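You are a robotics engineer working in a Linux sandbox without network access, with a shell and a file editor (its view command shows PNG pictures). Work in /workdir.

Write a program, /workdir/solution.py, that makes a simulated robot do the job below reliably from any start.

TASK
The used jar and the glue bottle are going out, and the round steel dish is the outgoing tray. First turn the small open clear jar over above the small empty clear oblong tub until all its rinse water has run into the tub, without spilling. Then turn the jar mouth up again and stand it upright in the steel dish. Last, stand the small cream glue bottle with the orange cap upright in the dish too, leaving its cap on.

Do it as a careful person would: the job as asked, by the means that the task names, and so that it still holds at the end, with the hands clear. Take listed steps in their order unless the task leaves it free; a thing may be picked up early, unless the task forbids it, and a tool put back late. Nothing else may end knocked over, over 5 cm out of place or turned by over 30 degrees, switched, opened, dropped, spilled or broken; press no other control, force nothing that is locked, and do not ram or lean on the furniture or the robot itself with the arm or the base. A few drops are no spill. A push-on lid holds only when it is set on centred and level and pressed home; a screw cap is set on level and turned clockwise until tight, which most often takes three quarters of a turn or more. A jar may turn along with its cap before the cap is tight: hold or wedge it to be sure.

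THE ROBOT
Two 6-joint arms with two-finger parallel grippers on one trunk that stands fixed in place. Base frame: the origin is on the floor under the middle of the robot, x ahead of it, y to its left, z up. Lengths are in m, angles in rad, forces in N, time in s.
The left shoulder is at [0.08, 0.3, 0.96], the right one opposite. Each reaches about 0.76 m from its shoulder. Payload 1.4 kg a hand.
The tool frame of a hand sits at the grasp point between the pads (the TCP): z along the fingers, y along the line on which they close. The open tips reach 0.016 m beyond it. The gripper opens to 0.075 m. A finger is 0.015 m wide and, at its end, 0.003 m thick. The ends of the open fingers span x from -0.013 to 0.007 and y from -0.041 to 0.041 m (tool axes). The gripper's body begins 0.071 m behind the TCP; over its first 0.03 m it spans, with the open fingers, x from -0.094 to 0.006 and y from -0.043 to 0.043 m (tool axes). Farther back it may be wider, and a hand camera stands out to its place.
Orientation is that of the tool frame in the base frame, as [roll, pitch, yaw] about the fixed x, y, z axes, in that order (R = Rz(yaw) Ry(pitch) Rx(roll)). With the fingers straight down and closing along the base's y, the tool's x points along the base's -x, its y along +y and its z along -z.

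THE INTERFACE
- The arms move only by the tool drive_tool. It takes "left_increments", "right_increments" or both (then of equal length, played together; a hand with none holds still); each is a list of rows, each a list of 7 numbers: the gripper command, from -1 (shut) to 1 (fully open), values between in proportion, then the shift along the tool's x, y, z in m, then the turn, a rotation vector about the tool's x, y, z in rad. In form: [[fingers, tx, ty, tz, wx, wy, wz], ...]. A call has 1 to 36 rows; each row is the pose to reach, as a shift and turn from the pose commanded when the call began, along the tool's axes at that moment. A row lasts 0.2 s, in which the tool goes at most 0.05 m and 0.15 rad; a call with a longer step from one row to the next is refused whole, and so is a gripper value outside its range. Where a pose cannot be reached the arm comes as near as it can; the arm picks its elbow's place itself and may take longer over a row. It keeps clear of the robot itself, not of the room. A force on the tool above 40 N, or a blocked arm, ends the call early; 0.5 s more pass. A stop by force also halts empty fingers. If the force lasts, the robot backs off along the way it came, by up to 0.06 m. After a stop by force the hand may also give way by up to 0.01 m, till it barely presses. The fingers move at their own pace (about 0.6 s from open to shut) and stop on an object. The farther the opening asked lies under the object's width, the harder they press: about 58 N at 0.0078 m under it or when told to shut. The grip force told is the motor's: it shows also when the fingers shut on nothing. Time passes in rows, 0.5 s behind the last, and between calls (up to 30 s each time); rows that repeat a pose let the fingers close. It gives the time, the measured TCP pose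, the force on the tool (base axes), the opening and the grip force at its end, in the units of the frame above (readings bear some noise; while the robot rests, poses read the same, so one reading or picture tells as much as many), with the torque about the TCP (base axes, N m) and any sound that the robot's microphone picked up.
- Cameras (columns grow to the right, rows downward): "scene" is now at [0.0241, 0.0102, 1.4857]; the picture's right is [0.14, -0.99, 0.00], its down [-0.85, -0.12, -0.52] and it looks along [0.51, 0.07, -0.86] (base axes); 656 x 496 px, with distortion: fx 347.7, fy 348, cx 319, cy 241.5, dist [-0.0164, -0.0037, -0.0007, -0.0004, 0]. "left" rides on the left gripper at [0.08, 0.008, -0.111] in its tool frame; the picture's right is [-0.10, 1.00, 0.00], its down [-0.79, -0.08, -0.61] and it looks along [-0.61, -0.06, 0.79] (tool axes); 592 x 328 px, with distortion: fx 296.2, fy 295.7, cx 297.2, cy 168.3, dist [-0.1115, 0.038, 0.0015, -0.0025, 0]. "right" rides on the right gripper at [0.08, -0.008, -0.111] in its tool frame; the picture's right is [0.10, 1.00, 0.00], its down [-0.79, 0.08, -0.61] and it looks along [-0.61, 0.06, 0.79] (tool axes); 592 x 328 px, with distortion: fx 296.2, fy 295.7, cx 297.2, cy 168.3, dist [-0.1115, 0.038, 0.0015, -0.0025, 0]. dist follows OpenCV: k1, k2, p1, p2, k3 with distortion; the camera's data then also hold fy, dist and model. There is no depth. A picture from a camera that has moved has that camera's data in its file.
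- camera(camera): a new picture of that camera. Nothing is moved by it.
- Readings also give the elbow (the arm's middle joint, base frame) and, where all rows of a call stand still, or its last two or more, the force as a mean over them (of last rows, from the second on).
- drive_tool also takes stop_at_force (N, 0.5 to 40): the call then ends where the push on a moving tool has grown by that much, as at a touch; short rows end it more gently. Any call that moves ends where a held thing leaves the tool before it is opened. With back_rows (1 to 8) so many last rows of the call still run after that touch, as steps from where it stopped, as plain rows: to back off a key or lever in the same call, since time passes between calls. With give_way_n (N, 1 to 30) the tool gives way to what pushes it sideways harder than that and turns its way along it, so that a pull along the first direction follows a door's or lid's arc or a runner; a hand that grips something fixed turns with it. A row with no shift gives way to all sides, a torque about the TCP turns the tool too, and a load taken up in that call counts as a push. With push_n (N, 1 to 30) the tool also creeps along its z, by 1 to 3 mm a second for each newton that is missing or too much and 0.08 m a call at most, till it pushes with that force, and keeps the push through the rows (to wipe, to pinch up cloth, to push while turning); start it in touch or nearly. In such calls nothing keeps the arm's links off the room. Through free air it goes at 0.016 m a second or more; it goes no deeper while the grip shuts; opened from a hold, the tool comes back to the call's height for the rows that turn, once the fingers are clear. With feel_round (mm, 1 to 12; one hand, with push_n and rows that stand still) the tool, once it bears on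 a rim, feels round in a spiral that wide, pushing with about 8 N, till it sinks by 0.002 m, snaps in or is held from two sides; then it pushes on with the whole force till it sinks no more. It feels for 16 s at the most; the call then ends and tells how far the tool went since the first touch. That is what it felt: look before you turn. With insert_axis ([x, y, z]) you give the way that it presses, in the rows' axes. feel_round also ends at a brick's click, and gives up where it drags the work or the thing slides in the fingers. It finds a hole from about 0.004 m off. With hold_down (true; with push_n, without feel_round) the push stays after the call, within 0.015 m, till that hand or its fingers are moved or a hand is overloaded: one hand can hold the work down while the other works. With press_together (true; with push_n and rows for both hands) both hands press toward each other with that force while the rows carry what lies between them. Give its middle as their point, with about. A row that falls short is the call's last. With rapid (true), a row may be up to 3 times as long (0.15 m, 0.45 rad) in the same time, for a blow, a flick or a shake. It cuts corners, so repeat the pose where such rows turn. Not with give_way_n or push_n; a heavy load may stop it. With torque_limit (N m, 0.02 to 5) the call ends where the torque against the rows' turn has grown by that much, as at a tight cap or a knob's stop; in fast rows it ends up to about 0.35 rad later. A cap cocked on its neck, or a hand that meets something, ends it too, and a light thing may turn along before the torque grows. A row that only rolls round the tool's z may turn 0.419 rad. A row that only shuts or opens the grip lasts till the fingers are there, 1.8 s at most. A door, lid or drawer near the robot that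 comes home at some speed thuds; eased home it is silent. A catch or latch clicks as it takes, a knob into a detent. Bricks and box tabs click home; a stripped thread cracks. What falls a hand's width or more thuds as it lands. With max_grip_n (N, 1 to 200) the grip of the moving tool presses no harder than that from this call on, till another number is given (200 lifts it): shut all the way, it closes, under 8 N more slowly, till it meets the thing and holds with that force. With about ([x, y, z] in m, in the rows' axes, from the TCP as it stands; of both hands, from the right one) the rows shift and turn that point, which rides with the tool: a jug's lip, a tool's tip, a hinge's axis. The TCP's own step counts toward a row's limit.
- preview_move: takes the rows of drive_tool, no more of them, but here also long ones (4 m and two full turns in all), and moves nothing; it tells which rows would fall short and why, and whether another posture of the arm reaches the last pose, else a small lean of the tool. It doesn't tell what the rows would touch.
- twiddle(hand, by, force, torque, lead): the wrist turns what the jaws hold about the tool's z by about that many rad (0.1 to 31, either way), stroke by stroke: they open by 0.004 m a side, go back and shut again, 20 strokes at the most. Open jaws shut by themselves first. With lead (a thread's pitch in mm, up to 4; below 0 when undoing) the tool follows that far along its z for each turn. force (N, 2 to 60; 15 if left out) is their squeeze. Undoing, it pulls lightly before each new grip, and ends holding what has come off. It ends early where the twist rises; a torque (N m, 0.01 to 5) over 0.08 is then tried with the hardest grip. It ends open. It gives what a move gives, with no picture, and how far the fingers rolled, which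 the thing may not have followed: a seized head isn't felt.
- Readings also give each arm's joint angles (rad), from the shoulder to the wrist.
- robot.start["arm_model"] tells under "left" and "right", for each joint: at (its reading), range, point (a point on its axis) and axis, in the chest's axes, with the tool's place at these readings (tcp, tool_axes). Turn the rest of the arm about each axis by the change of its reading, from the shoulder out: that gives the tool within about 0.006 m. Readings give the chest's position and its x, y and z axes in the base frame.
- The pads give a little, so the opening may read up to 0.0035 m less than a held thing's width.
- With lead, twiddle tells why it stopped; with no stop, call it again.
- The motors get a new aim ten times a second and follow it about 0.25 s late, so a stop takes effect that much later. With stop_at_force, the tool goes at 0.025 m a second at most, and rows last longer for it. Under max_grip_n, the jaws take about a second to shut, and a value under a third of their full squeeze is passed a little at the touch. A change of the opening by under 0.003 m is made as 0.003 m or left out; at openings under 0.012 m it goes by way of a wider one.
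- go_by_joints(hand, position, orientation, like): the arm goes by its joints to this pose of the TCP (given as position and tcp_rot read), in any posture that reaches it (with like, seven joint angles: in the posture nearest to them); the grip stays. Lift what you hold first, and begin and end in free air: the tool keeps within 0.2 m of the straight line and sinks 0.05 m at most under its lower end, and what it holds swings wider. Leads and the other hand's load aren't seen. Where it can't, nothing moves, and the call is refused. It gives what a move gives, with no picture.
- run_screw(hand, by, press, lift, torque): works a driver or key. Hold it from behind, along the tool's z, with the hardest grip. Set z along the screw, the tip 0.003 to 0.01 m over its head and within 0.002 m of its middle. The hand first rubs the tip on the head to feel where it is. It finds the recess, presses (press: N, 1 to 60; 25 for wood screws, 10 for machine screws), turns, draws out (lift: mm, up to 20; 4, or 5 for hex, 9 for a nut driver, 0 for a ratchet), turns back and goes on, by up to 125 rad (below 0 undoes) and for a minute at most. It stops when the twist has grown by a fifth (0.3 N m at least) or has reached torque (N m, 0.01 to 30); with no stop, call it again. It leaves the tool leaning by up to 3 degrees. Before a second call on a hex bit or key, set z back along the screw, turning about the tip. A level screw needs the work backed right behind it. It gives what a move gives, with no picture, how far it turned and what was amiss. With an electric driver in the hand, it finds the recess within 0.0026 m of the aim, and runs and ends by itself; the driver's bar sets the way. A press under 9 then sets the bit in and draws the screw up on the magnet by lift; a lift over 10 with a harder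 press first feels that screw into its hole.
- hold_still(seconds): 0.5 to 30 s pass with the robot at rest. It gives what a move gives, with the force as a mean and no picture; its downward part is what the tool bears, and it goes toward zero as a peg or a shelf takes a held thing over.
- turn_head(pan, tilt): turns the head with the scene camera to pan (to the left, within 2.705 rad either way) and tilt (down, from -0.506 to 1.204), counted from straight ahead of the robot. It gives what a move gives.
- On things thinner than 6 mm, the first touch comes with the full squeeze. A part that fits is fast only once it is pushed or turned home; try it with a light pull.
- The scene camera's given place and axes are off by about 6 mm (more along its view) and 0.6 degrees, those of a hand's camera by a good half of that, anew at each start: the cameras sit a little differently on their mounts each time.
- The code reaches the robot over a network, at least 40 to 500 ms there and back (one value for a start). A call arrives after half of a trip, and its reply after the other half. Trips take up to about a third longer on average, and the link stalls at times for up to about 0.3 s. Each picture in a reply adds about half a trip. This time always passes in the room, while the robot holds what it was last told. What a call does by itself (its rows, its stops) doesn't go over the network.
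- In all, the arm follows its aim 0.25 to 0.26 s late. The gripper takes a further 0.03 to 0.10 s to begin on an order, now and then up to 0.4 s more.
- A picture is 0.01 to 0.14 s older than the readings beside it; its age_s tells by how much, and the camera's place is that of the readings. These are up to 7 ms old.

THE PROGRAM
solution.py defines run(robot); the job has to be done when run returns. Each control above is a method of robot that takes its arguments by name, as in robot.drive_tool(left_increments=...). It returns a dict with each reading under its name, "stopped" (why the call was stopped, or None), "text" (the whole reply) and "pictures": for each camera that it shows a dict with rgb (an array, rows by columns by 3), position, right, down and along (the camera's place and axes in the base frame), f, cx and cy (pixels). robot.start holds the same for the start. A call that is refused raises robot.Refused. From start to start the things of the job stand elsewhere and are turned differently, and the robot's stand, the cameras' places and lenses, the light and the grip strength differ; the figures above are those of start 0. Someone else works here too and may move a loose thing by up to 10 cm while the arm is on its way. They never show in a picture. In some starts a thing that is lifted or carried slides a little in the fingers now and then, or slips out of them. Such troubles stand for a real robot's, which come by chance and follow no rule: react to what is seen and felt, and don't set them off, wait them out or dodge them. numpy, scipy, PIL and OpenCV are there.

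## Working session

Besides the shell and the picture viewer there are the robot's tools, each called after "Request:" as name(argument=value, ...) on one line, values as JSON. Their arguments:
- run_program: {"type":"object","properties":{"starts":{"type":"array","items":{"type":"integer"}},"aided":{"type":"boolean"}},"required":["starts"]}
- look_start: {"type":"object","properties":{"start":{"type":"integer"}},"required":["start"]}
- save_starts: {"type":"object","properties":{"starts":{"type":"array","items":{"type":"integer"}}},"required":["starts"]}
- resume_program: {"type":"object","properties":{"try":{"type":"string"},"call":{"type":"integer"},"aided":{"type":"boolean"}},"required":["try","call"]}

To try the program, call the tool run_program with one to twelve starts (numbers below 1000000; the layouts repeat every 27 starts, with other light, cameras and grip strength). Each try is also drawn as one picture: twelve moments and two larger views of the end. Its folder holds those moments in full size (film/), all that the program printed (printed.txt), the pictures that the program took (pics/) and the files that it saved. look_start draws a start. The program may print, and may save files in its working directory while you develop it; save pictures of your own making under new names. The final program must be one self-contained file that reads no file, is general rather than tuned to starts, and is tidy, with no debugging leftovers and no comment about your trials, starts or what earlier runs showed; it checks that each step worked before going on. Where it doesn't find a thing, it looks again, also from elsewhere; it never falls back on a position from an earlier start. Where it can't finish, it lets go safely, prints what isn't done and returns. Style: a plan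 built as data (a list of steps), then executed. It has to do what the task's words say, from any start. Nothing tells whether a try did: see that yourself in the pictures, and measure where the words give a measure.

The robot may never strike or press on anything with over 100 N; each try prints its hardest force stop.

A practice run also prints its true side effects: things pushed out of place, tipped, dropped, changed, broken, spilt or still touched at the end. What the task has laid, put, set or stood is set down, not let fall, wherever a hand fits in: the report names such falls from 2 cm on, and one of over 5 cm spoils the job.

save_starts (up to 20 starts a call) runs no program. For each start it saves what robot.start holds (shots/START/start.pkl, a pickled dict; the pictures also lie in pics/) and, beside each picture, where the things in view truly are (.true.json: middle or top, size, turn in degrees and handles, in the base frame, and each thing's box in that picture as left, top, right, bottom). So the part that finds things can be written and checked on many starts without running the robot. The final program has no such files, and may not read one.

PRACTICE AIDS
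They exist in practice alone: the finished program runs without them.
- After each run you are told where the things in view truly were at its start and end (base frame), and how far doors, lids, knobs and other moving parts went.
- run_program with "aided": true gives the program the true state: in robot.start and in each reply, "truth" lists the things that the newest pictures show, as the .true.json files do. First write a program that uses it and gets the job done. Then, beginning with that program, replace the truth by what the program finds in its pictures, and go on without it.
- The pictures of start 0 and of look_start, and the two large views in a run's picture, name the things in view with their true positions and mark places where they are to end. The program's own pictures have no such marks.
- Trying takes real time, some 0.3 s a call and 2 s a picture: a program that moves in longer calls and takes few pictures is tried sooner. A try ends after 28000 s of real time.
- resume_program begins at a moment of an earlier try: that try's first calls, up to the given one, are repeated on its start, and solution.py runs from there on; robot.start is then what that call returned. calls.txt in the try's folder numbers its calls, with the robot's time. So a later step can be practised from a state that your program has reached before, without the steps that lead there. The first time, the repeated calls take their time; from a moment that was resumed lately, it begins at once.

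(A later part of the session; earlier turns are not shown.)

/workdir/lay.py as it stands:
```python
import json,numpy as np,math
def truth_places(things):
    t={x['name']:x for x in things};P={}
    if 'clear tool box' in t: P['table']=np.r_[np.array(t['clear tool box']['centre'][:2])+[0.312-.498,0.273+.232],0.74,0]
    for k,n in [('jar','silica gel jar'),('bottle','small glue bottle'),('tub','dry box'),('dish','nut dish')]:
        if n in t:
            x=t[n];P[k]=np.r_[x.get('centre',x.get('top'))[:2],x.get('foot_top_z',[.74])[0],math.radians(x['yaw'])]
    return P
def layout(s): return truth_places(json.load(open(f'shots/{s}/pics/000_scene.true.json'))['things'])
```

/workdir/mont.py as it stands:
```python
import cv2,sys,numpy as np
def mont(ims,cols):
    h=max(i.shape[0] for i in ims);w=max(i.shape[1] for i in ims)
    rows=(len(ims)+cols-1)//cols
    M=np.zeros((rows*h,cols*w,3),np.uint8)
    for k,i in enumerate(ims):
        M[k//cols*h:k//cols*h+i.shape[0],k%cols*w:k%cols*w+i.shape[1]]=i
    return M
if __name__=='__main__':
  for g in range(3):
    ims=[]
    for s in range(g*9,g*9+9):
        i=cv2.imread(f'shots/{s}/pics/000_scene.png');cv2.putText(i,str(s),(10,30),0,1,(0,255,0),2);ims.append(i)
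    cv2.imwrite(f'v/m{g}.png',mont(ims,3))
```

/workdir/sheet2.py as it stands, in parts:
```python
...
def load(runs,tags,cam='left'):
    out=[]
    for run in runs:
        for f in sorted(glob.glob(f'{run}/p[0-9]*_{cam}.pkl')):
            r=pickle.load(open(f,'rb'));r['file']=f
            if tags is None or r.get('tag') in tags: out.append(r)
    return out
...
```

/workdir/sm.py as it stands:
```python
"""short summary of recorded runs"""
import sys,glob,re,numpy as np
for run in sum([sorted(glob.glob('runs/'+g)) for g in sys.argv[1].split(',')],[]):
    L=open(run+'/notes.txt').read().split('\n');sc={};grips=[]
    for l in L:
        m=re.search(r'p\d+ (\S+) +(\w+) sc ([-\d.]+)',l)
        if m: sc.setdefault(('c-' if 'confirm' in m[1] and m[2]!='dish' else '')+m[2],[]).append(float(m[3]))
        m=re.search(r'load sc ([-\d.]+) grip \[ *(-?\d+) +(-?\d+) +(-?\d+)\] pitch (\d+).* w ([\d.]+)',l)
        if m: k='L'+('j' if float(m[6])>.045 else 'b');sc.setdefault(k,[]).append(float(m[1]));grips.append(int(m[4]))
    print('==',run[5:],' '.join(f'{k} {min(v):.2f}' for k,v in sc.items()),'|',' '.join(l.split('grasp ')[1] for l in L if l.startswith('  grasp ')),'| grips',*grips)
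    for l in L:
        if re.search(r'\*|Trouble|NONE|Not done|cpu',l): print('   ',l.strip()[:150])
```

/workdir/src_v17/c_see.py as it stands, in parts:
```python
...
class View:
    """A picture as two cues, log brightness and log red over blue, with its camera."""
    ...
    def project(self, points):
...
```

Request:
run_program(starts=[135,141,148,157,138,142,144,145], aided=true)

```text
start 135: the program ran to its end; ended at 187 s after 91 calls; force stops 0; side effects: none; picture: runs/026_start135/film.png
truly, at the start (base frame, m): silica gel jar middle [0.499, 0.134, 0.784], turned 115.0 degrees; dry box middle [0.67, -0.032, 0.77], turned -119.0 degrees; nut dish top [0.483, -0.026, 0.754], turned 17.0 degrees; small glue bottle middle [0.403, 0.206, 0.795], turned -143.0 degrees; glue bottle cap middle [0.403, 0.206, 0.842], turned -143.0 degrees; grey note card middle [0.483, -0.288, 0.842], its own corners [[0.418, -0.267, 0.745], [0.542, -0.257, 0.744], [0.547, -0.303, 0.939], [0.423, -0.313, 0.94]], 27% lying open; duct tape roll middle [0.5, -0.328, 0.824], turned 0.0 degrees; parts leaflet middle [0.543, -0.253, 0.849], its own corners [[0.411, -0.235, 0.744], [0.611, -0.343, 0.744], [0.614, -0.344, 0.954], [0.411, -0.225, 0.954]], 5% lying open; bubble mailer middle [0.543, -0.208, 0.894], its own corners [[0.444, -0.215, 0.744], [0.642, -0.215, 0.744], [0.642, -0.215, 1.044], [0.444, -0.215, 1.044]], 3% lying open; clear tool box middle [0.548, -0.282, 0.805], turned -90.0 degrees; near blue lid flap middle [0.552, -0.413, 0.841], turned to 222.0 degrees (shut 0.0, open 222.0); rear blue lid flap middle [0.544, -0.175, 0.83], turned to 258.0 degrees (shut 0.0, open 258.0); white gauge strip middle [0.518, -0.447, 0.741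], its own corners [[0.482, -0.475, 0.74], [0.563, -0.439, 0.74], [0.554, -0.419, 0.74], [0.473, -0.455, 0.74]], 100% lying open; steel parts dish middle [0.483, -0.026, 0.761], turned 17.0 degrees; fuse case middle [0.655, -0.294, 0.774], turned -90.0 degrees; nozzle pack middle [0.728, 0.128, 0.749], turned -8.0 degrees
truly, at the end (base frame, m): silica gel jar middle [0.473, -0.05, 0.798], turned 106.0 degrees; dry box middle [0.67, -0.032, 0.77], turned -119.0 degrees; nut dish top [0.483, -0.026, 0.754], turned 17.0 degrees; small glue bottle middle [0.494, 0.009, 0.809], turned 52.0 degrees; grey note card middle [0.483, -0.288, 0.842], its own corners [[0.418, -0.267, 0.745], [0.542, -0.257, 0.744], [0.547, -0.303, 0.939], [0.423, -0.313, 0.94]], 27% lying open; duct tape roll middle [0.5, -0.328, 0.824], turned 0.0 degrees; parts leaflet middle [0.543, -0.253, 0.849], its own corners [[0.411, -0.235, 0.744], [0.611, -0.343, 0.744], [0.614, -0.344, 0.954], [0.411, -0.225, 0.954]], 5% lying open; bubble mailer middle [0.543, -0.208, 0.894], its own corners [[0.444, -0.215, 0.744], [0.642, -0.215, 0.744], [0.642, -0.215, 1.044], [0.444, -0.215, 1.044]], 3% lying open; clear tool box middle [0.548, -0.282, 0.805], turned -90.0 degrees; near blue lid flap middle [0.552, -0.413, 0.841], turned to 222.0 degrees (shut 0.0, open 222.0); rear blue lid flap middle [0.544, -0.175, 0.83], turned to 258.0 degrees (shut 0.0, open 258.0); white gauge strip middle [0.518, -0.447, 0.741], its own corners [[0.482, -0.475, 0.74], [0.563, -0.439, 0.74], [0.554, -0.419, 0.74], [0.473, -0.455, 0.74]], 100% lying open; glue bottle cap middle [0.494, 0.009, 0.856], turned 52.0 degrees; steel parts dish middle [0.483, -0.026, 0.761], turned 17.0 degrees; big laptop s key middle [0.554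, -0.6, 0.76], slid to -0.0 (shut 0.0, open 0.002); nozzle pack middle [0.728, 0.128, 0.749], turned -8.0 degrees
truly, parts that move: near blue lid flap turns from 0 (shut) to 222 (open) degrees: 222 at the start, 222 to 222 on the way, 222 at the end; rear blue lid flap turns from 0 (shut) to 258 (open) degrees: 258 at the start, 258 to 258 on the way, 258 at the end; small printer start button slides from 0 (shut) to 2 (open) mm: -0 at the start, -0 to -0 on the way, -0 at the end; small printer arm slides from 6 (shut) to -130 (open) mm: -0 at the start, -0 to -0 on the way, -0 at the end; small printer head slides from -90 (shut) to 20 (open) mm: 0 at the start, 0 to 0 on the way, 0 at the end; big laptop s key slides from 0 (shut) to 2 (open) mm: -0 at the start, -0 to -0 on the way, -0 at the end

start 141: the program ran to its end; ended at 156 s after 91 calls; force stops 0; side effects: none; picture: runs/026_start141/film.png
truly, at the start (base frame, m): silica gel jar middle [0.557, 0.164, 0.784], turned 131.0 degrees; dry box middle [0.605, -0.095, 0.77], turned -19.0 degrees; nut dish top [0.397, -0.058, 0.754], turned -162.0 degrees; small glue bottle middle [0.413, 0.142, 0.795], turned 104.0 degrees; grey note card middle [0.433, -0.287, 0.841], its own corners [[0.368, -0.265, 0.746], [0.492, -0.254, 0.744], [0.498, -0.303, 0.938], [0.374, -0.314, 0.939]], 28% lying open; duct tape roll middle [0.45, -0.328, 0.824], turned 0.0 degrees; glue bottle cap middle [0.413, 0.142, 0.842], turned 104.0 degrees; parts leaflet middle [0.493, -0.253, 0.849], its own corners [[0.361, -0.235, 0.744], [0.561, -0.343, 0.744], [0.564, -0.344, 0.954], [0.361, -0.225, 0.954]], 5% lying open; bubble mailer middle [0.493, -0.208, 0.894], its own corners [[0.394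, -0.215, 0.744], [0.592, -0.215, 0.744], [0.592, -0.215, 1.044], [0.394, -0.215, 1.044]], 3% lying open; clear tool box middle [0.498, -0.282, 0.805], turned -90.0 degrees; near blue lid flap middle [0.502, -0.413, 0.841], turned to 222.0 degrees (shut 0.0, open 222.0); rear blue lid flap middle [0.494, -0.175, 0.83], turned to 258.0 degrees (shut 0.0, open 258.0); white gauge strip middle [0.468, -0.447, 0.741], its own corners [[0.432, -0.475, 0.74], [0.513, -0.439, 0.74], [0.504, -0.419, 0.74], [0.423, -0.455, 0.74]], 100% lying open; steel parts dish middle [0.397, -0.058, 0.761], turned -162.0 degrees; nozzle pack middle [0.678, 0.128, 0.749], turned -8.0 degrees; big laptop s key middle [0.504, -0.6, 0.76], slid to -0.0 (shut 0.0, open 0.002)
truly, at the end (base frame, m): silica gel jar middle [0.385, -0.078, 0.798], turned 99.0 degrees; dry box middle [0.605, -0.095, 0.77], turned -20.0 degrees; nut dish top [0.397, -0.058, 0.754], turned -162.0 degrees; small glue bottle middle [0.415, -0.028, 0.809], turned -71.0 degrees; grey note card middle [0.433, -0.287, 0.841], its own corners [[0.368, -0.265, 0.746], [0.492, -0.254, 0.744], [0.498, -0.303, 0.938], [0.374, -0.314, 0.939]], 28% lying open; duct tape roll middle [0.45, -0.328, 0.824], turned 0.0 degrees; parts leaflet middle [0.493, -0.253, 0.849], its own corners [[0.361, -0.235, 0.744], [0.561, -0.343, 0.744], [0.564, -0.344, 0.954], [0.361, -0.225, 0.954]], 5% lying open; bubble mailer middle [0.493, -0.208, 0.894], its own corners [[0.394, -0.215, 0.744], [0.592, -0.215, 0.744], [0.592, -0.215, 1.044], [0.394, -0.215, 1.044]], 3% lying open; clear tool box middle [0.498, -0.282, 0.805], turned -90.0 degrees; near blue lid flap middle [0.502, -0.413, 0.841], turned to 222.0 degrees (shut 0.0, open 222.0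); rear blue lid flap middle [0.494, -0.175, 0.83], turned to 258.0 degrees (shut 0.0, open 258.0); white gauge strip middle [0.468, -0.447, 0.741], its own corners [[0.432, -0.475, 0.74], [0.513, -0.439, 0.74], [0.504, -0.419, 0.74], [0.423, -0.455, 0.74]], 100% lying open; steel parts dish middle [0.397, -0.058, 0.761], turned -162.0 degrees; glue bottle cap middle [0.415, -0.028, 0.856], turned -71.0 degrees; big laptop s key middle [0.504, -0.6, 0.76], slid to -0.0 (shut 0.0, open 0.002); nozzle pack middle [0.678, 0.128, 0.749], turned -8.0 degrees
truly, parts that move: near blue lid flap turns from 0 (shut) to 222 (open) degrees: 222 at the start, 222 to 222 on the way, 222 at the end; rear blue lid flap turns from 0 (shut) to 258 (open) degrees: 258 at the start, 258 to 258 on the way, 258 at the end; big laptop s key slides from 0 (shut) to 2 (open) mm: -0 at the start, -0 to -0 on the way, -0 at the end; small printer start button slides from 0 (shut) to 2 (open) mm: -0 at the start, -0 to -0 on the way, -0 at the end; small printer arm slides from 6 (shut) to -130 (open) mm: -0 at the start, -0 to -0 on the way, -0 at the end; small printer head slides from -90 (shut) to 20 (open) mm: 0 at the start, 0 to 0 on the way, 0 at the end; big laptop space key slides from 0 (shut) to 2 (open) mm: -0 at the start, -0 to -0 on the way, -0 at the end

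start 148: the program ran to its end; ended at 151 s after 95 calls; force stops 0; side effects: none; picture: runs/026_start148/film.png
truly, at the start (base frame, m): silica gel jar middle [0.589, 0.139, 0.784], turned -13.0 degrees; dry box middle [0.667, -0.037, 0.77], turned 142.0 degrees; nut dish top [0.482, 0.001, 0.754], turned 180.0 degrees; small glue bottle middle [0.413, 0.165, 0.795], turned -131.0 degrees; glue bottle cap middle [0.413, 0.165, 0.842], turned -131.0 degrees; grey note card middle [0.483, -0.288, 0.842], its own corners [[0.418, -0.267, 0.745], [0.542, -0.257, 0.744], [0.547, -0.303, 0.939], [0.423, -0.313, 0.94]], 27% lying open; duct tape roll middle [0.5, -0.328, 0.824], turned 0.0 degrees; parts leaflet middle [0.543, -0.253, 0.849], its own corners [[0.411, -0.235, 0.744], [0.611, -0.343, 0.744], [0.614, -0.344, 0.954], [0.411, -0.225, 0.954]], 5% lying open; bubble mailer middle [0.543, -0.208, 0.894], its own corners [[0.444, -0.215, 0.744], [0.642, -0.215, 0.744], [0.642, -0.215, 1.044], [0.444, -0.215, 1.044]], 3% lying open; clear tool box middle [0.548, -0.282, 0.805], turned -90.0 degrees; near blue lid flap middle [0.552, -0.413, 0.841], turned to 222.0 degrees (shut 0.0, open 222.0); rear blue lid flap middle [0.544, -0.175, 0.83], turned to 258.0 degrees (shut 0.0, open 258.0); steel parts dish middle [0.482, 0.001, 0.761], turned 180.0 degrees; nozzle pack middle [0.728, 0.128, 0.749], turned -8.0 degrees; big laptop s key middle [0.554, -0.6, 0.76], slid to -0.0 (shut 0.0, open 0.002); big laptop space key middle [0.519, -0.668, 0.76], slid to -0.0 (shut 0.0, open 0.002)
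truly, at the end (base frame, m): silica gel jar middle [0.472, -0.017, 0.798], turned -36.0 degrees; dry box middle [0.667, -0.037, 0.77], turned 142.0 degrees; nut dish top [0.482, 0.001, 0.754], turned 180.0 degrees; small glue bottle middle [0.501, 0.034, 0.809], turned -136.0 degrees; grey note card middle [0.483, -0.288, 0.842], its own corners [[0.418, -0.267, 0.745], [0.542, -0.257, 0.744], [0.547, -0.303, 0.939], [0.423, -0.313, 0.94]], 27% lying open; duct tape roll middle [0.5, -0.328, 0.824], turned 0.0 degrees; parts leaflet middle [0.543, -0.253, 0.849], its own corners [[0.411, -0.235, 0.744], [0.611, -0.343, 0.744], [0.614, -0.344, 0.954], [0.411, -0.225, 0.954]], 5% lying open; bubble mailer middle [0.543, -0.208, 0.894], its own corners [[0.444, -0.215, 0.744], [0.642, -0.215, 0.744], [0.642, -0.215, 1.044], [0.444, -0.215, 1.044]], 3% lying open; clear tool box middle [0.548, -0.282, 0.805], turned -90.0 degrees; near blue lid flap middle [0.552, -0.413, 0.841], turned to 222.0 degrees (shut 0.0, open 222.0); rear blue lid flap middle [0.544, -0.175, 0.83], turned to 258.0 degrees (shut 0.0, open 258.0); glue bottle cap middle [0.501, 0.034, 0.856], turned -136.0 degrees; steel parts dish middle [0.482, 0.001, 0.761], turned 180.0 degrees; big laptop s key middle [0.554, -0.6, 0.76], slid to -0.0 (shut 0.0, open 0.002); nozzle pack middle [0.728, 0.128, 0.749], turned -8.0 degrees; big laptop space key middle [0.519, -0.668, 0.76], slid to -0.0 (shut 0.0, open 0.002)
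truly, parts that move: near blue lid flap turns from 0 (shut) to 222 (open) degrees: 222 at the start, 222 to 222 on the way, 222 at the end; rear blue lid flap turns from 0 (shut) to 258 (open) degrees: 258 at the start, 258 to 258 on the way, 258 at the end; big laptop s key slides from 0 (shut) to 2 (open) mm: -0 at the start, -0 to -0 on the way, -0 at the end; big laptop space key slides from 0 (shut) to 2 (open) mm: -0 at the start, -0 to -0 on the way, -0 at the end; small printer start button slides from 0 (shut) to 2 (open) mm: -0 at the start, -0 to -0 on the way, -0 at the end; small printer arm slides from 6 (shut) to -130 (open) mm: -0 at the start, -0 to -0 on the way, -0 at the end; small printer head slides from -90 (shut) to 20 (open) mm: 0 at the start, 0 to 0 on the way, 0 at the end

start 157: the program ran to its end; ended at 165 s after 95 calls; force stops 0; side effects: none; picture: runs/026_start157/film.png
truly, at the start (base frame, m): silica gel jar middle [0.563, 0.12, 0.784], turned -15.0 degrees; dry box middle [0.646, -0.053, 0.77], turned -92.0 degrees; nut dish top [0.465, -0.063, 0.754], turned 40.0 degrees; small glue bottle middle [0.449, 0.187, 0.795], turned 21.0 degrees; glue bottle cap middle [0.449, 0.187, 0.842], turned 21.0 degrees; grey note card middle [0.483, -0.288, 0.842], its own corners [[0.418, -0.267, 0.745], [0.542, -0.257, 0.744], [0.547, -0.303, 0.939], [0.423, -0.313, 0.94]], 27% lying open; duct tape roll middle [0.5, -0.328, 0.824], turned 0.0 degrees; parts leaflet middle [0.543, -0.253, 0.849], its own corners [[0.411, -0.235, 0.744], [0.611, -0.343, 0.744], [0.614, -0.344, 0.954], [0.411, -0.225, 0.954]], 5% lying open; bubble mailer middle [0.543, -0.208, 0.894], its own corners [[0.444, -0.215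, 0.744], [0.642, -0.215, 0.744], [0.642, -0.215, 1.044], [0.444, -0.215, 1.044]], 3% lying open; clear tool box middle [0.548, -0.282, 0.805], turned -90.0 degrees; rear blue lid flap middle [0.544, -0.175, 0.83], turned to 258.0 degrees (shut 0.0, open 258.0); near blue lid flap middle [0.552, -0.413, 0.841], turned to 222.0 degrees (shut 0.0, open 222.0); steel parts dish middle [0.465, -0.063, 0.761], turned 40.0 degrees; fuse case middle [0.655, -0.294, 0.774], turned -90.0 degrees; nozzle pack middle [0.728, 0.128, 0.749], turned -8.0 degrees; big laptop s key middle [0.554, -0.6, 0.76], slid to -0.0 (shut 0.0, open 0.002)
truly, at the end (base frame, m): silica gel jar middle [0.456, -0.086, 0.798], turned -38.0 degrees; dry box middle [0.646, -0.053, 0.77], turned -92.0 degrees; nut dish top [0.465, -0.063, 0.754], turned 40.0 degrees; small glue bottle middle [0.483, -0.031, 0.809], turned -144.0 degrees; grey note card middle [0.483, -0.288, 0.842], its own corners [[0.418, -0.267, 0.745], [0.542, -0.257, 0.744], [0.547, -0.303, 0.939], [0.423, -0.313, 0.94]], 27% lying open; duct tape roll middle [0.5, -0.328, 0.824], turned 0.0 degrees; parts leaflet middle [0.543, -0.253, 0.849], its own corners [[0.411, -0.235, 0.744], [0.611, -0.343, 0.744], [0.614, -0.344, 0.954], [0.411, -0.225, 0.954]], 5% lying open; bubble mailer middle [0.543, -0.208, 0.894], its own corners [[0.444, -0.215, 0.744], [0.642, -0.215, 0.744], [0.642, -0.215, 1.044], [0.444, -0.215, 1.044]], 3% lying open; clear tool box middle [0.548, -0.282, 0.805], turned -90.0 degrees; rear blue lid flap middle [0.544, -0.175, 0.83], turned to 258.0 degrees (shut 0.0, open 258.0); near blue lid flap middle [0.552, -0.413, 0.841], turned to 222.0 degrees (shut 0.0, open 222.0); steel parts dish middle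 [0.465, -0.063, 0.761], turned 40.0 degrees; glue bottle cap middle [0.483, -0.031, 0.856], turned -144.0 degrees; big laptop s key middle [0.554, -0.6, 0.76], slid to -0.0 (shut 0.0, open 0.002); nozzle pack middle [0.728, 0.128, 0.749], turned -8.0 degrees; big laptop space key middle [0.519, -0.668, 0.76], slid to -0.0 (shut 0.0, open 0.002)
truly, parts that move: rear blue lid flap turns from 0 (shut) to 258 (open) degrees: 258 at the start, 258 to 258 on the way, 258 at the end; near blue lid flap turns from 0 (shut) to 222 (open) degrees: 222 at the start, 222 to 222 on the way, 222 at the end; big laptop s key slides from 0 (shut) to 2 (open) mm: -0 at the start, -0 to -0 on the way, -0 at the end; small printer start button slides from 0 (shut) to 2 (open) mm: -0 at the start, -0 to -0 on the way, -0 at the end; small printer arm slides from 6 (shut) to -130 (open) mm: -0 at the start, -0 to -0 on the way, -0 at the end; small printer head slides from -90 (shut) to 20 (open) mm: 0 at the start, 0 to 0 on the way, 0 at the end; big laptop space key slides from 0 (shut) to 2 (open) mm: -0 at the start, -0 to -0 on the way, -0 at the end

start 138: the program ran to its end; ended at 151 s after 96 calls; force stops 0; side effects: none; picture: runs/026_start138/film.png
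truly, at the start (base frame, m): silica gel jar middle [0.521, 0.186, 0.784], turned 64.0 degrees; dry box middle [0.627, -0.008, 0.77], turned -104.0 degrees; nut dish top [0.392, 0.003, 0.754], turned -71.0 degrees; small glue bottle middle [0.419, 0.156, 0.795], turned 111.0 degrees; grey note card middle [0.434, -0.286, 0.841], its own corners [[0.369, -0.264, 0.746], [0.493, -0.251, 0.744], [0.5, -0.303, 0.937], [0.376, -0.314, 0.939]], 30% lying open; glue bottle cap middle [0.419, 0.156, 0.842], turned 111.0 degrees; duct tape roll middle [0.45, -0.328, 0.824], turned 0.0 degrees; parts leaflet middle [0.493, -0.253, 0.849], its own corners [[0.361, -0.235, 0.744], [0.561, -0.343, 0.744], [0.564, -0.344, 0.954], [0.361, -0.225, 0.954]], 5% lying open; bubble mailer middle [0.493, -0.208, 0.894], its own corners [[0.394, -0.215, 0.744], [0.592, -0.215, 0.744], [0.592, -0.215, 1.044], [0.394, -0.215, 1.044]], 3% lying open; clear tool box middle [0.498, -0.282, 0.805], turned -90.0 degrees; rear blue lid flap middle [0.494, -0.175, 0.83], turned to 258.0 degrees (shut 0.0, open 258.0); near blue lid flap middle [0.502, -0.413, 0.841], turned to 222.0 degrees (shut 0.0, open 222.0); white gauge strip middle [0.468, -0.447, 0.741], its own corners [[0.432, -0.475, 0.74], [0.513, -0.439, 0.74], [0.504, -0.419, 0.74], [0.423, -0.455, 0.74]], 100% lying open; steel parts dish middle [0.392, 0.003, 0.761], turned -71.0 degrees; nozzle pack middle [0.678, 0.128, 0.749], turned -8.0 degrees; big laptop s key middle [0.504, -0.6, 0.76], slid to -0.0 (shut 0.0, open 0.002)
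truly, at the end (base frame, m): silica gel jar middle [0.379, -0.019, 0.798], turned 31.0 degrees; dry box middle [0.627, -0.008, 0.77], turned -104.0 degrees; nut dish top [0.392, 0.003, 0.754], turned -71.0 degrees; small glue bottle middle [0.41, 0.029, 0.809], turned 97.0 degrees; grey note card middle [0.434, -0.286, 0.841], its own corners [[0.369, -0.264, 0.746], [0.493, -0.251, 0.744], [0.5, -0.303, 0.937], [0.376, -0.314, 0.939]], 30% lying open; duct tape roll middle [0.45, -0.328, 0.824], turned 0.0 degrees; parts leaflet middle [0.493, -0.253, 0.849], its own corners [[0.361, -0.235, 0.744], [0.561, -0.343, 0.744], [0.564, -0.344, 0.954], [0.361, -0.225, 0.954]], 5% lying open; bubble mailer middle [0.493, -0.208, 0.894], its own corners [[0.394, -0.215, 0.744], [0.592, -0.215, 0.744], [0.592, -0.215, 1.044], [0.394, -0.215, 1.044]], 3% lying open; clear tool box middle [0.498, -0.282, 0.805], turned -90.0 degrees; rear blue lid flap middle [0.494, -0.175, 0.83], turned to 258.0 degrees (shut 0.0, open 258.0); near blue lid flap middle [0.502, -0.413, 0.841], turned to 222.0 degrees (shut 0.0, open 222.0); white gauge strip middle [0.468, -0.447, 0.741], its own corners [[0.432, -0.475, 0.74], [0.513, -0.439, 0.74], [0.504, -0.419, 0.74], [0.423, -0.455, 0.74]], 100% lying open; glue bottle cap middle [0.41, 0.029, 0.856], turned 97.0 degrees; steel parts dish middle [0.392, 0.003, 0.761], turned -71.0 degrees; big laptop s key middle [0.504, -0.6, 0.76], slid to -0.0 (shut 0.0, open 0.002); nozzle pack middle [0.678, 0.128, 0.749], turned -8.0 degrees
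truly, parts that move: rear blue lid flap turns from 0 (shut) to 258 (open) degrees: 258 at the start, 258 to 258 on the way, 258 at the end; near blue lid flap turns from 0 (shut) to 222 (open) degrees: 222 at the start, 222 to 222 on the way, 222 at the end; big laptop s key slides from 0 (shut) to 2 (open) mm: -0 at the start, -0 to -0 on the way, -0 at the end; small printer start button slides from 0 (shut) to 2 (open) mm: -0 at the start, -0 to -0 on the way, -0 at the end; small printer arm slides from 6 (shut) to -130 (open) mm: -0 at the start, -0 to -0 on the way, -0 at the end; small printer head slides from -90 (shut) to 20 (open) mm: 0 at the start, 0 to 0 on the way, 0 at the end

start 142: the program ran to its end; ended at 215 s after 137 calls; force stops 0; side effects: none; picture: runs/026_start142/film.png
truly, at the start (base frame, m): silica gel jar middle [0.38, 0.171, 0.784], turned 72.0 degrees; dry box middle [0.544, -0.001, 0.77], turned -117.0 degrees; nut dish top [0.341, -0.009, 0.754], turned -127.0 degrees; small glue bottle middle [0.275, 0.184, 0.795], turned 114.0 degrees; near blue lid flap middle [0.452, -0.363, 0.841], turned to 222.0 degrees (shut 0.0, open 222.0); duct tape roll middle [0.4, -0.278, 0.824], turned 0.0 degrees; white gauge strip middle [0.418, -0.397, 0.741], its own corners [[0.382, -0.425, 0.74], [0.463, -0.389, 0.74], [0.454, -0.369, 0.74], [0.373, -0.405, 0.74]], 100% lying open; glue bottle cap middle [0.275, 0.184, 0.842], turned 114.0 degrees; grey note card middle [0.383, -0.238, 0.842], its own corners [[0.318, -0.217, 0.745], [0.442, -0.207, 0.744], [0.447, -0.253, 0.939], [0.323, -0.263, 0.94]], 27% lying open; big laptop s key middle [0.454, -0.55, 0.76], slid to -0.0 (shut 0.0, open 0.002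); clear tool box middle [0.448, -0.232, 0.805], turned -90.0 degrees; parts leaflet middle [0.443, -0.203, 0.849], its own corners [[0.311, -0.185, 0.744], [0.511, -0.293, 0.744], [0.514, -0.294, 0.954], [0.311, -0.175, 0.954]], 5% lying open; big laptop space key middle [0.419, -0.618, 0.76], slid to -0.0 (shut 0.0, open 0.002); bubble mailer middle [0.443, -0.158, 0.894], its own corners [[0.344, -0.165, 0.744], [0.542, -0.165, 0.744], [0.542, -0.165, 1.044], [0.344, -0.165, 1.044]], 3% lying open; big laptop middle [0.43, -0.663, 0.751], turned -89.0 degrees; nozzle pack middle [0.628, 0.178, 0.749], turned -8.0 degrees
truly, at the end (base frame, m): silica gel jar middle [0.326, -0.023, 0.798], turned 31.0 degrees; dry box middle [0.544, -0.001, 0.77], turned -117.0 degrees; nut dish top [0.341, -0.009, 0.754], turned -127.0 degrees; small glue bottle middle [0.367, 0.01, 0.809], turned 87.0 degrees; near blue lid flap middle [0.452, -0.363, 0.841], turned to 222.0 degrees (shut 0.0, open 222.0); duct tape roll middle [0.4, -0.278, 0.824], turned 0.0 degrees; white gauge strip middle [0.418, -0.397, 0.741], its own corners [[0.382, -0.425, 0.74], [0.463, -0.389, 0.74], [0.454, -0.369, 0.74], [0.373, -0.405, 0.74]], 100% lying open; grey note card middle [0.383, -0.238, 0.842], its own corners [[0.318, -0.217, 0.745], [0.442, -0.207, 0.744], [0.447, -0.253, 0.939], [0.323, -0.263, 0.94]], 27% lying open; big laptop s key middle [0.454, -0.55, 0.76], slid to -0.0 (shut 0.0, open 0.002); clear tool box middle [0.448, -0.232, 0.805], turned -90.0 degrees; parts leaflet middle [0.443, -0.203, 0.849], its own corners [[0.311, -0.185, 0.744], [0.511, -0.293, 0.744], [0.514, -0.294, 0.954], [0.311, -0.175, 0.954]], 5% lying open; big laptop space key middle [0.419, -0.618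, 0.76], slid to -0.0 (shut 0.0, open 0.002); bubble mailer middle [0.443, -0.158, 0.894], its own corners [[0.344, -0.165, 0.744], [0.542, -0.165, 0.744], [0.542, -0.165, 1.044], [0.344, -0.165, 1.044]], 3% lying open; big laptop middle [0.43, -0.663, 0.751], turned -89.0 degrees; rear blue lid flap middle [0.444, -0.125, 0.83], turned to 258.0 degrees (shut 0.0, open 258.0); glue bottle cap middle [0.367, 0.01, 0.856], turned 87.0 degrees
truly, parts that move: near blue lid flap turns from 0 (shut) to 222 (open) degrees: 222 at the start, 222 to 222 on the way, 222 at the end; big laptop s key slides from 0 (shut) to 2 (open) mm: -0 at the start, -0 to -0 on the way, -0 at the end; big laptop space key slides from 0 (shut) to 2 (open) mm: -0 at the start, -0 to -0 on the way, -0 at the end; rear blue lid flap turns from 0 (shut) to 258 (open) degrees: 258 at the start, 258 to 258 on the way, 258 at the end; small printer start button slides from 0 (shut) to 2 (open) mm: -0 at the start, -0 to -0 on the way, -0 at the end; small printer head slides from -90 (shut) to 20 (open) mm: 0 at the start, 0 to 0 on the way, 0 at the end

start 144: the program ran to its end; ended at 159 s after 99 calls; force stops 0; side effects: none; picture: runs/026_start144/film.png
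truly, at the start (base frame, m): silica gel jar middle [0.467, 0.16, 0.784], turned -109.0 degrees; dry box middle [0.574, 0.009, 0.77], turned 177.0 degrees; nut dish top [0.335, -0.069, 0.754], turned -94.0 degrees; small glue bottle middle [0.298, 0.18, 0.795], turned -111.0 degrees; grey note card middle [0.382, -0.285, 0.84], its own corners [[0.316, -0.261, 0.746], [0.44, -0.249, 0.745], [0.447, -0.303, 0.937], [0.323, -0.315, 0.938]], 31% lying open; duct tape roll middle [0.4, -0.328, 0.824], turned 0.0 degrees; parts leaflet middle [0.443, -0.253, 0.849], its own corners [[0.311, -0.235, 0.744], [0.511, -0.343, 0.744], [0.515, -0.344, 0.954], [0.311, -0.225, 0.954]], 6% lying open; glue bottle cap middle [0.298, 0.18, 0.842], turned -111.0 degrees; bubble mailer middle [0.443, -0.208, 0.894], its own corners [[0.344, -0.215, 0.744], [0.542, -0.215, 0.744], [0.542, -0.215, 1.044], [0.344, -0.215, 1.044]], 3% lying open; clear tool box middle [0.448, -0.282, 0.805], turned -90.0 degrees; near blue lid flap middle [0.452, -0.413, 0.841], turned to 222.0 degrees (shut 0.0, open 222.0); rear blue lid flap middle [0.444, -0.175, 0.83], turned to 258.0 degrees (shut 0.0, open 258.0); white gauge strip middle [0.418, -0.447, 0.741], its own corners [[0.382, -0.475, 0.74], [0.463, -0.439, 0.74], [0.454, -0.419, 0.74], [0.373, -0.455, 0.74]], 100% lying open; steel parts dish middle [0.335, -0.069, 0.761], turned -94.0 degrees; nozzle pack middle [0.628, 0.128, 0.749], turned -8.0 degrees; big laptop escape key middle [0.504, -0.549, 0.76], slid to -0.0 (shut 0.0, open 0.002)
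truly, at the end (base frame, m): silica gel jar middle [0.317, -0.087, 0.798], turned -151.0 degrees; dry box middle [0.574, 0.009, 0.77], turned 177.0 degrees; nut dish top [0.335, -0.069, 0.754], turned -94.0 degrees; small glue bottle middle [0.36, -0.05, 0.809], turned -124.0 degrees; grey note card middle [0.382, -0.285, 0.84], its own corners [[0.316, -0.261, 0.746], [0.44, -0.249, 0.745], [0.447, -0.303, 0.937], [0.323, -0.315, 0.938]], 31% lying open; duct tape roll middle [0.4, -0.328, 0.824], turned 0.0 degrees; parts leaflet middle [0.443, -0.253, 0.849], its own corners [[0.311, -0.235, 0.744], [0.511, -0.343, 0.744], [0.515, -0.344, 0.954], [0.311, -0.225, 0.954]], 6% lying open; bubble mailer middle [0.443, -0.208, 0.894], its own corners [[0.344, -0.215, 0.744], [0.542, -0.215, 0.744], [0.542, -0.215, 1.044], [0.344, -0.215, 1.044]], 3% lying open; clear tool box middle [0.448, -0.282, 0.805], turned -90.0 degrees; near blue lid flap middle [0.452, -0.413, 0.841], turned to 222.0 degrees (shut 0.0, open 222.0); rear blue lid flap middle [0.444, -0.175, 0.83], turned to 258.0 degrees (shut 0.0, open 258.0); white gauge strip middle [0.418, -0.447, 0.741], its own corners [[0.382, -0.475, 0.74], [0.463, -0.439, 0.74], [0.454, -0.419, 0.74], [0.373, -0.455, 0.74]], 100% lying open; glue bottle cap middle [0.36, -0.05, 0.856], turned -124.0 degrees; steel parts dish middle [0.335, -0.069, 0.761], turned -94.0 degrees; big laptop escape key middle [0.504, -0.549, 0.76], slid to -0.0 (shut 0.0, open 0.002); big laptop s key middle [0.454, -0.6, 0.76], slid to -0.0 (shut 0.0, open 0.002)
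truly, parts that move: near blue lid flap turns from 0 (shut) to 222 (open) degrees: 222 at the start, 222 to 222 on the way, 222 at the end; rear blue lid flap turns from 0 (shut) to 258 (open) degrees: 258 at the start, 258 to 258 on the way, 258 at the end; big laptop escape key slides from 0 (shut) to 2 (open) mm: -0 at the start, -0 to -0 on the way, -0 at the end; small printer start button slides from 0 (shut) to 2 (open) mm: -0 at the start, -0 to -0 on the way, -0 at the end; small printer head slides from -90 (shut) to 20 (open) mm: 0 at the start, 0 to 0 on the way, 0 at the end; small printer arm slides from 6 (shut) to -130 (open) mm: -0 at the start, -0 to -0 on the way, -0 at the end; big laptop s key slides from 0 (shut) to 2 (open) mm: -0 at the start, -0 to -0 on the way, -0 at the end

start 145: the program ran to its end; ended at 169 s after 96 calls; force stops 0; side effects: none; picture: runs/026_start145/film.png
truly, at the start (base frame, m): silica gel jar middle [0.509, 0.22, 0.784], turned 138.0 degrees; dry box middle [0.538, -0.003, 0.77], turned 64.0 degrees; nut dish top [0.337, 0.004, 0.754], turned 86.0 degrees; small glue bottle middle [0.395, 0.138, 0.795], turned 14.0 degrees; near blue lid flap middle [0.452, -0.363, 0.841], turned to 222.0 degrees (shut 0.0, open 222.0); duct tape roll middle [0.4, -0.278, 0.824], turned 0.0 degrees; white gauge strip middle [0.418, -0.397, 0.741], its own corners [[0.382, -0.425, 0.74], [0.463, -0.389, 0.74], [0.454, -0.369, 0.74], [0.373, -0.405, 0.74]], 100% lying open; glue bottle cap middle [0.395, 0.138, 0.842], turned 14.0 degrees; grey note card middle [0.383, -0.238, 0.842], its own corners [[0.318, -0.217, 0.745], [0.442, -0.207, 0.744], [0.447, -0.253, 0.939], [0.323, -0.263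, 0.94]], 27% lying open; big laptop s key middle [0.454, -0.55, 0.76], slid to -0.0 (shut 0.0, open 0.002); clear tool box middle [0.448, -0.232, 0.805], turned -90.0 degrees; parts leaflet middle [0.443, -0.203, 0.849], its own corners [[0.311, -0.185, 0.744], [0.511, -0.293, 0.744], [0.514, -0.294, 0.954], [0.311, -0.175, 0.954]], 5% lying open; rail oil can middle [0.582, -0.242, 0.859], turned 0.0 degrees; big laptop space key middle [0.419, -0.618, 0.76], slid to -0.0 (shut 0.0, open 0.002); bubble mailer middle [0.443, -0.158, 0.894], its own corners [[0.344, -0.165, 0.744], [0.542, -0.165, 0.744], [0.542, -0.165, 1.044], [0.344, -0.165, 1.044]], 3% lying open; fuse case middle [0.555, -0.244, 0.774], turned -90.0 degrees
truly, at the end (base frame, m): silica gel jar middle [0.324, -0.012, 0.798], turned 90.0 degrees; dry box middle [0.538, -0.003, 0.77], turned 64.0 degrees; nut dish top [0.337, 0.004, 0.754], turned 86.0 degrees; small glue bottle middle [0.363, 0.032, 0.809], turned -172.0 degrees; near blue lid flap middle [0.452, -0.363, 0.841], turned to 222.0 degrees (shut 0.0, open 222.0); duct tape roll middle [0.4, -0.278, 0.824], turned 0.0 degrees; white gauge strip middle [0.418, -0.397, 0.741], its own corners [[0.382, -0.425, 0.74], [0.463, -0.389, 0.74], [0.454, -0.369, 0.74], [0.373, -0.405, 0.74]], 100% lying open; grey note card middle [0.383, -0.238, 0.842], its own corners [[0.318, -0.217, 0.745], [0.442, -0.207, 0.744], [0.447, -0.253, 0.939], [0.323, -0.263, 0.94]], 27% lying open; big laptop s key middle [0.454, -0.55, 0.76], slid to -0.0 (shut 0.0, open 0.002); clear tool box middle [0.448, -0.232, 0.805], turned -90.0 degrees; parts leaflet middle [0.443, -0.203, 0.849], its own corners [[0.311, -0.185, 0.744], [0.511, -0.293, 0.744],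 [0.514, -0.294, 0.954], [0.311, -0.175, 0.954]], 5% lying open; big laptop space key middle [0.419, -0.618, 0.76], slid to -0.0 (shut 0.0, open 0.002); bubble mailer middle [0.443, -0.158, 0.894], its own corners [[0.344, -0.165, 0.744], [0.542, -0.165, 0.744], [0.542, -0.165, 1.044], [0.344, -0.165, 1.044]], 3% lying open; glue bottle cap middle [0.363, 0.032, 0.856], turned -172.0 degrees; rear blue lid flap middle [0.444, -0.125, 0.83], turned to 258.0 degrees (shut 0.0, open 258.0); big laptop middle [0.43, -0.663, 0.751], turned -89.0 degrees
truly, parts that move: near blue lid flap turns from 0 (shut) to 222 (open) degrees: 222 at the start, 222 to 222 on the way, 222 at the end; big laptop s key slides from 0 (shut) to 2 (open) mm: -0 at the start, -0 to -0 on the way, -0 at the end; big laptop space key slides from 0 (shut) to 2 (open) mm: -0 at the start, -0 to -0 on the way, -0 at the end; rear blue lid flap turns from 0 (shut) to 258 (open) degrees: 258 at the start, 258 to 258 on the way, 258 at the end; small printer start button slides from 0 (shut) to 2 (open) mm: -0 at the start, -0 to -0 on the way, -0 at the end
```

```bash
cd /workdir && export OMP_NUM_THREADS=1 OPENBLAS_NUM_THREADS=1; python3 sm.py '026_*' | cut -c1-200; python3 t35.py '026_*'; cat t35.py
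```

```text
== 026_start135 jar 0.36 Lj 0.37 tub 0.32 dish 0.29 c-jar 0.32 bottle 0.41 Lb 0.29 c-bottle 0.52 | jar 120 az 85 bottle 120 az -120 | grips 33 31 30 23 30 30 30 24 64 62 63 62 62
    * moved jar [ 0.476 -0.051  0.798] -> [ 0.473 -0.05   0.798] tilt 0 call 52
    cpu 17 calls 91 seats {'jar': [-9, -25], 'bottle': [12, 35]} true {'jar': [-10, -24], 'bottle': [11, 35]}
== 026_start138 jar 0.38 Lj 0.37 tub 0.28 dish 0.31 c-jar 0.27 bottle 0.29 Lb 0.33 c-bottle 0.43 | jar 120 az 95 bottle 90 az 75 | grips 34 34 33 34 35 35 35 35 58 58 58 58 58 52
    * moved jar [ 0.381 -0.02   0.798] -> [ 0.379 -0.018  0.798] tilt 0 call 51
    cpu 21 calls 96 seats {'jar': [-13, -20], 'bottle': [17, 25]} true {'jar': [-13, -22], 'bottle': [18, 26]}
== 026_start141 jar 0.39 Lj 0.36 tub 0.31 dish 0.34 c-jar 0.36 bottle 0.45 Lb 0.39 c-bottle 0.43 | jar 120 az 95 bottle 100 az -125 | grips 29 31 27 28 28 28 28 27 65 66 64 64 64 64
    cpu 19 calls 91 seats {'jar': [-13, -19], 'bottle': [16, 29]} true {'jar': [-12, -20], 'bottle': [18, 30]}
== 026_start142 jar 0.33 Lj 0.35 tub 0.32 dish 0.28 c-jar 0.26 bottle 0.27 Lb 0.25 c-bottle 0.52 | jar 120 az 80 bottle 90 az 60 bottle 90 az 60 | grips 31 29 29 29 29 30 30 30 111 64 64 63 64 64 64
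    Trouble while trying to take the glue bottle: the bottle slid in the fingers
    cpu 24 calls 137 seats {'jar': [-11, -16], 'bottle': [31, 17]} true {'jar': [-15, -14], 'bottle': [26, 19]}
== 026_start144 jar 0.32 Lj 0.36 tub 0.29 dish 0.26 c-jar 0.31 bottle 0.27 Lb 0.26 c-bottle 0.43 | jar 120 az 85 bottle 90 az 65 | grips 33 32 31 32 36 35 35 34 30 61 61 55 55 55 56
    cpu 24 calls 99 seats {'jar': [-15, -17], 'bottle': [26, 20]} true {'jar': [-18, -18], 'bottle': [25, 19]}
== 026_start145 jar 0.39 Lj 0.44 tub 0.33 dish 0.32 c-jar 0.37 bottle 0.42 Lb 0.34 c-bottle 0.44 | jar 120 az 95 bottle 90 az -125 | grips 34 34 36 32 37 37 37 37 64 64 64 64 64 64
    cpu 19 calls 96 seats {'jar': [-10, -15], 'bottle': [30, 28]} true {'jar': [-13, -16], 'bottle': [26, 28]}
== 026_start148 jar 0.39 Lj 0.42 tub 0.30 dish 0.36 c-jar 0.33 bottle 0.33 Lb 0.43 c-bottle 0.49 | jar 120 az 100 bottle 110 az 80 | grips 35 34 34 32 33 33 35 33 63 62 62 62 62
    * moved jar [ 0.476 -0.018  0.798] -> [ 0.472 -0.017  0.798] tilt 0 call 51
    cpu 17 calls 95 seats {'jar': [-2, -20], 'bottle': [20, 32]} true {'jar': [-10, -18], 'bottle': [19, 33]}
== 026_start157 jar 0.36 Lj 0.41 tub 0.29 dish 0.32 c-jar 0.33 bottle 0.41 Lb 0.41 c-bottle 0.51 | jar 120 az 95 bottle 120 az -120 | grips 28 27 27 26 31 27 26 26 59 60 59 59 61
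    cpu 16 calls 95 seats {'jar': [-8, -22], 'bottle': [20, 32]} true {'jar': [-9, -23], 'bottle': [18, 32]}
026_135   |  67°   0 acr   1 h  94 |  94° -15 acr  -7 h  70 | 120° -11 acr  -9 h  93 | 141°  -7 acr  -8 h 134
026_138   |  58°   8 acr   7 h  96 |  88° -18 acr -16 h  74 | 116° -17 acr -17 h  91 | 140° -14 acr -12 h 137
026_141   |  57°  24 acr  -1 h  83 |  87°  11 acr  -6 h  80 | 116°  13 acr  -0 h  97 | 141°  17 acr   7 h 141
026_142   |  72° -14 acr -12 h  90 | 104° -21 acr -20 h  82 | 144° -22 acr -22 h 157
026_144   |  57°  -2 acr  -1 h 101 |  72°   9 acr  -4 h  97 | 103°   1 acr   1 h  81 | 137°   1 acr   5 h 156
026_145   |  71°  -8 acr  -6 h  90 | 108° -17 acr -17 h  77 | 142° -16 acr -16 h 159 | 146° -17 acr -17 h 165
026_148   |  58°  18 acr   3 h 102 |  86°   0 acr -16 h  78 | 115°  10 acr  -8 h  98 | 140°  17 acr   4 h 144
026_157   |  62° -13 acr   4 h 102 |  88° -23 acr -13 h  72 | 116° -11 acr -15 h  94 | 140°   1 acr  -7 h 135
"""true lip at each call of the pour: ahead = toward the mouth's side, across the tub"""
from dv import *
np.set_printoptions(precision=0)
ims=[]
for run in sum([sorted(glob.glob('runs/'+g)) for g in sys.argv[1].split(',')],[]):
    log,st=pickle.load(open(run+'/log.pkl','rb'));o=run[5:].replace('start','').ljust(9)
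    fs=sorted(glob.glob(run+'/p*_scene.pkl'));recs=[pickle.load(open(f,'rb')) for f in fs]
    tub=[t for t in recs[0]['truth'] if t['name']=='dry box'][0];c=np.array(tub['centre']);n=turn(2,rad(tub['yaw']))[:,1];n=n*-np.sign(n[0]);top=0;prev=None
    for i,(cc,nn,k,r) in enumerate(log):
        t={t['name']:t for t in r.get('truth',[])}.get('silica gel jar')
        if t and t['tilt']>max(45,top) and t['centre']!=prev:
            top=t['tilt']+2;prev=t['centre'];R=Rotation.from_euler('xyz',r['left_tcp_rot']).as_matrix();ax=R@(.5,0,-.866);ax=unit(ax*(1,1,0))*np.sin(rad(t['tilt']))+UP*np.cos(rad(t['tilt']))
            lip=t['centre']+.044*ax+NECK_RADIUS*unit(ax*ax[2]-UP)-np.r_[c[:2],.801]
            o+=f" | {t['tilt']:3d}° {lip@unit(ax*(1,1,0))*1000:3.0f} acr {lip@n*1000:3.0f} h {lip[2]*1000:3.0f}"
    print(o)
    best=None
    for r in [r for r in recs if r['state'].get('emptied')] or recs[-1:]:
        v=View(r['pictures']['scene']);v.p=v.p+r['state']['shift']
        g=np.stack(np.meshgrid(np.linspace(.15,-.13,230),np.linspace(.14,-.14,230),indexing='ij'),-1)
        P=np.dstack([g+c[:2],np.full(g.shape[:2],.74)]);uv=v.project(P.reshape(-1,3)).reshape(230,230,2).astype(np.float32)
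        im=cv2.remap(r['pictures']['scene']['rgb'][...,::-1].copy(),uv[...,0],uv[...,1],cv2.INTER_CUBIC)
        sc=((im.mean(2)>60)&(im.mean(2)<200)).mean()
        if best is None or sc>best[0]: best=sc,im
    im=cv2.convertScaleAbs(best[1],alpha=1.2);cv2.putText(im,run[5:].replace('start',''),(2,10),0,.35,(0,255,255),1);ims.append(im)
cv2.imwrite('v/a.png',mont(ims,min(6,len(ims))))
```

View /workdir/v/a.png

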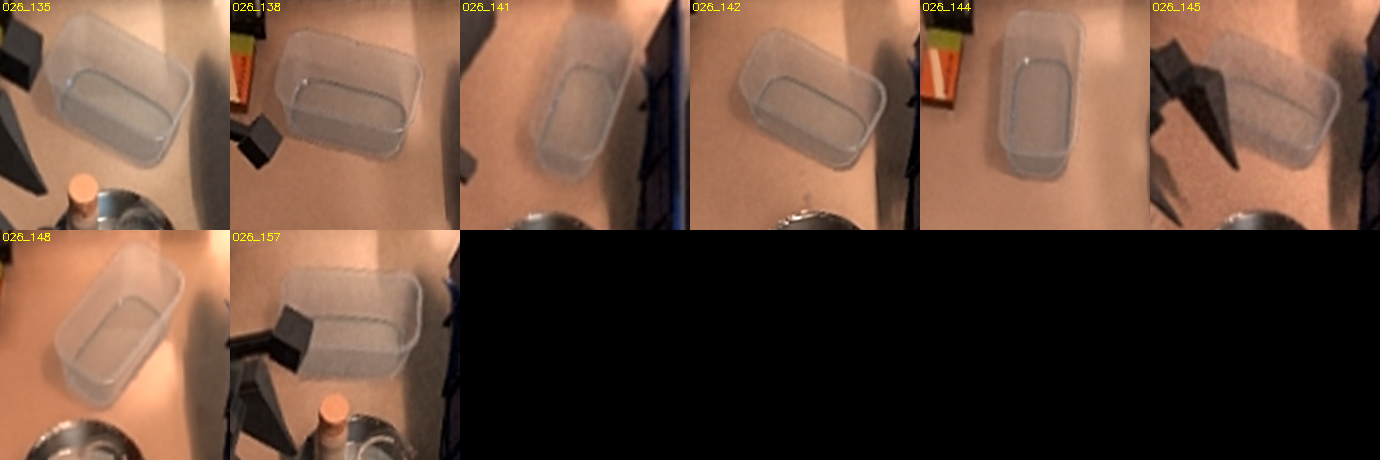

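```bash
cd /workdir && cat > t41.py <<'EOF'
from dv import *
run='runs/'+sys.argv[1]
fs=sorted(glob.glob(run+'/p*_scene.pkl'));recs=[pickle.load(open(f,'rb')) for f in fs]
tub=[t for t in recs[0]['truth'] if t['name']=='dry box'][0];c=np.array(tub['centre'])
ims=[]
for r in recs:
    v=View(r['pictures']['scene']);v.p=v.p+r['state']['shift']
    g=np.stack(np.meshgrid(np.linspace(.12,-.16,300),np.linspace(.14,-.14,300),indexing='ij'),-1)
    P=np.dstack([g+c[:2],np.full(g.shape[:2],.74)]);uv=v.project(P.reshape(-1,3)).reshape(300,300,2).astype(np.float32)
    im=cv2.remap(r['pictures']['scene']['rgb'][...,::-1].copy(),uv[...,0],uv[...,1],cv2.INTER_CUBIC)
    cv2.putText(im,r['tag'][:30]+str(r['state']['emptied']),(2,10),0,.35,(0,255,255),1);ims.append(im)
cv2.imwrite('v/a.png',mont(ims[:10],5))
EOF
python3 t41.py 026_start142
```

```text
(no output)
```

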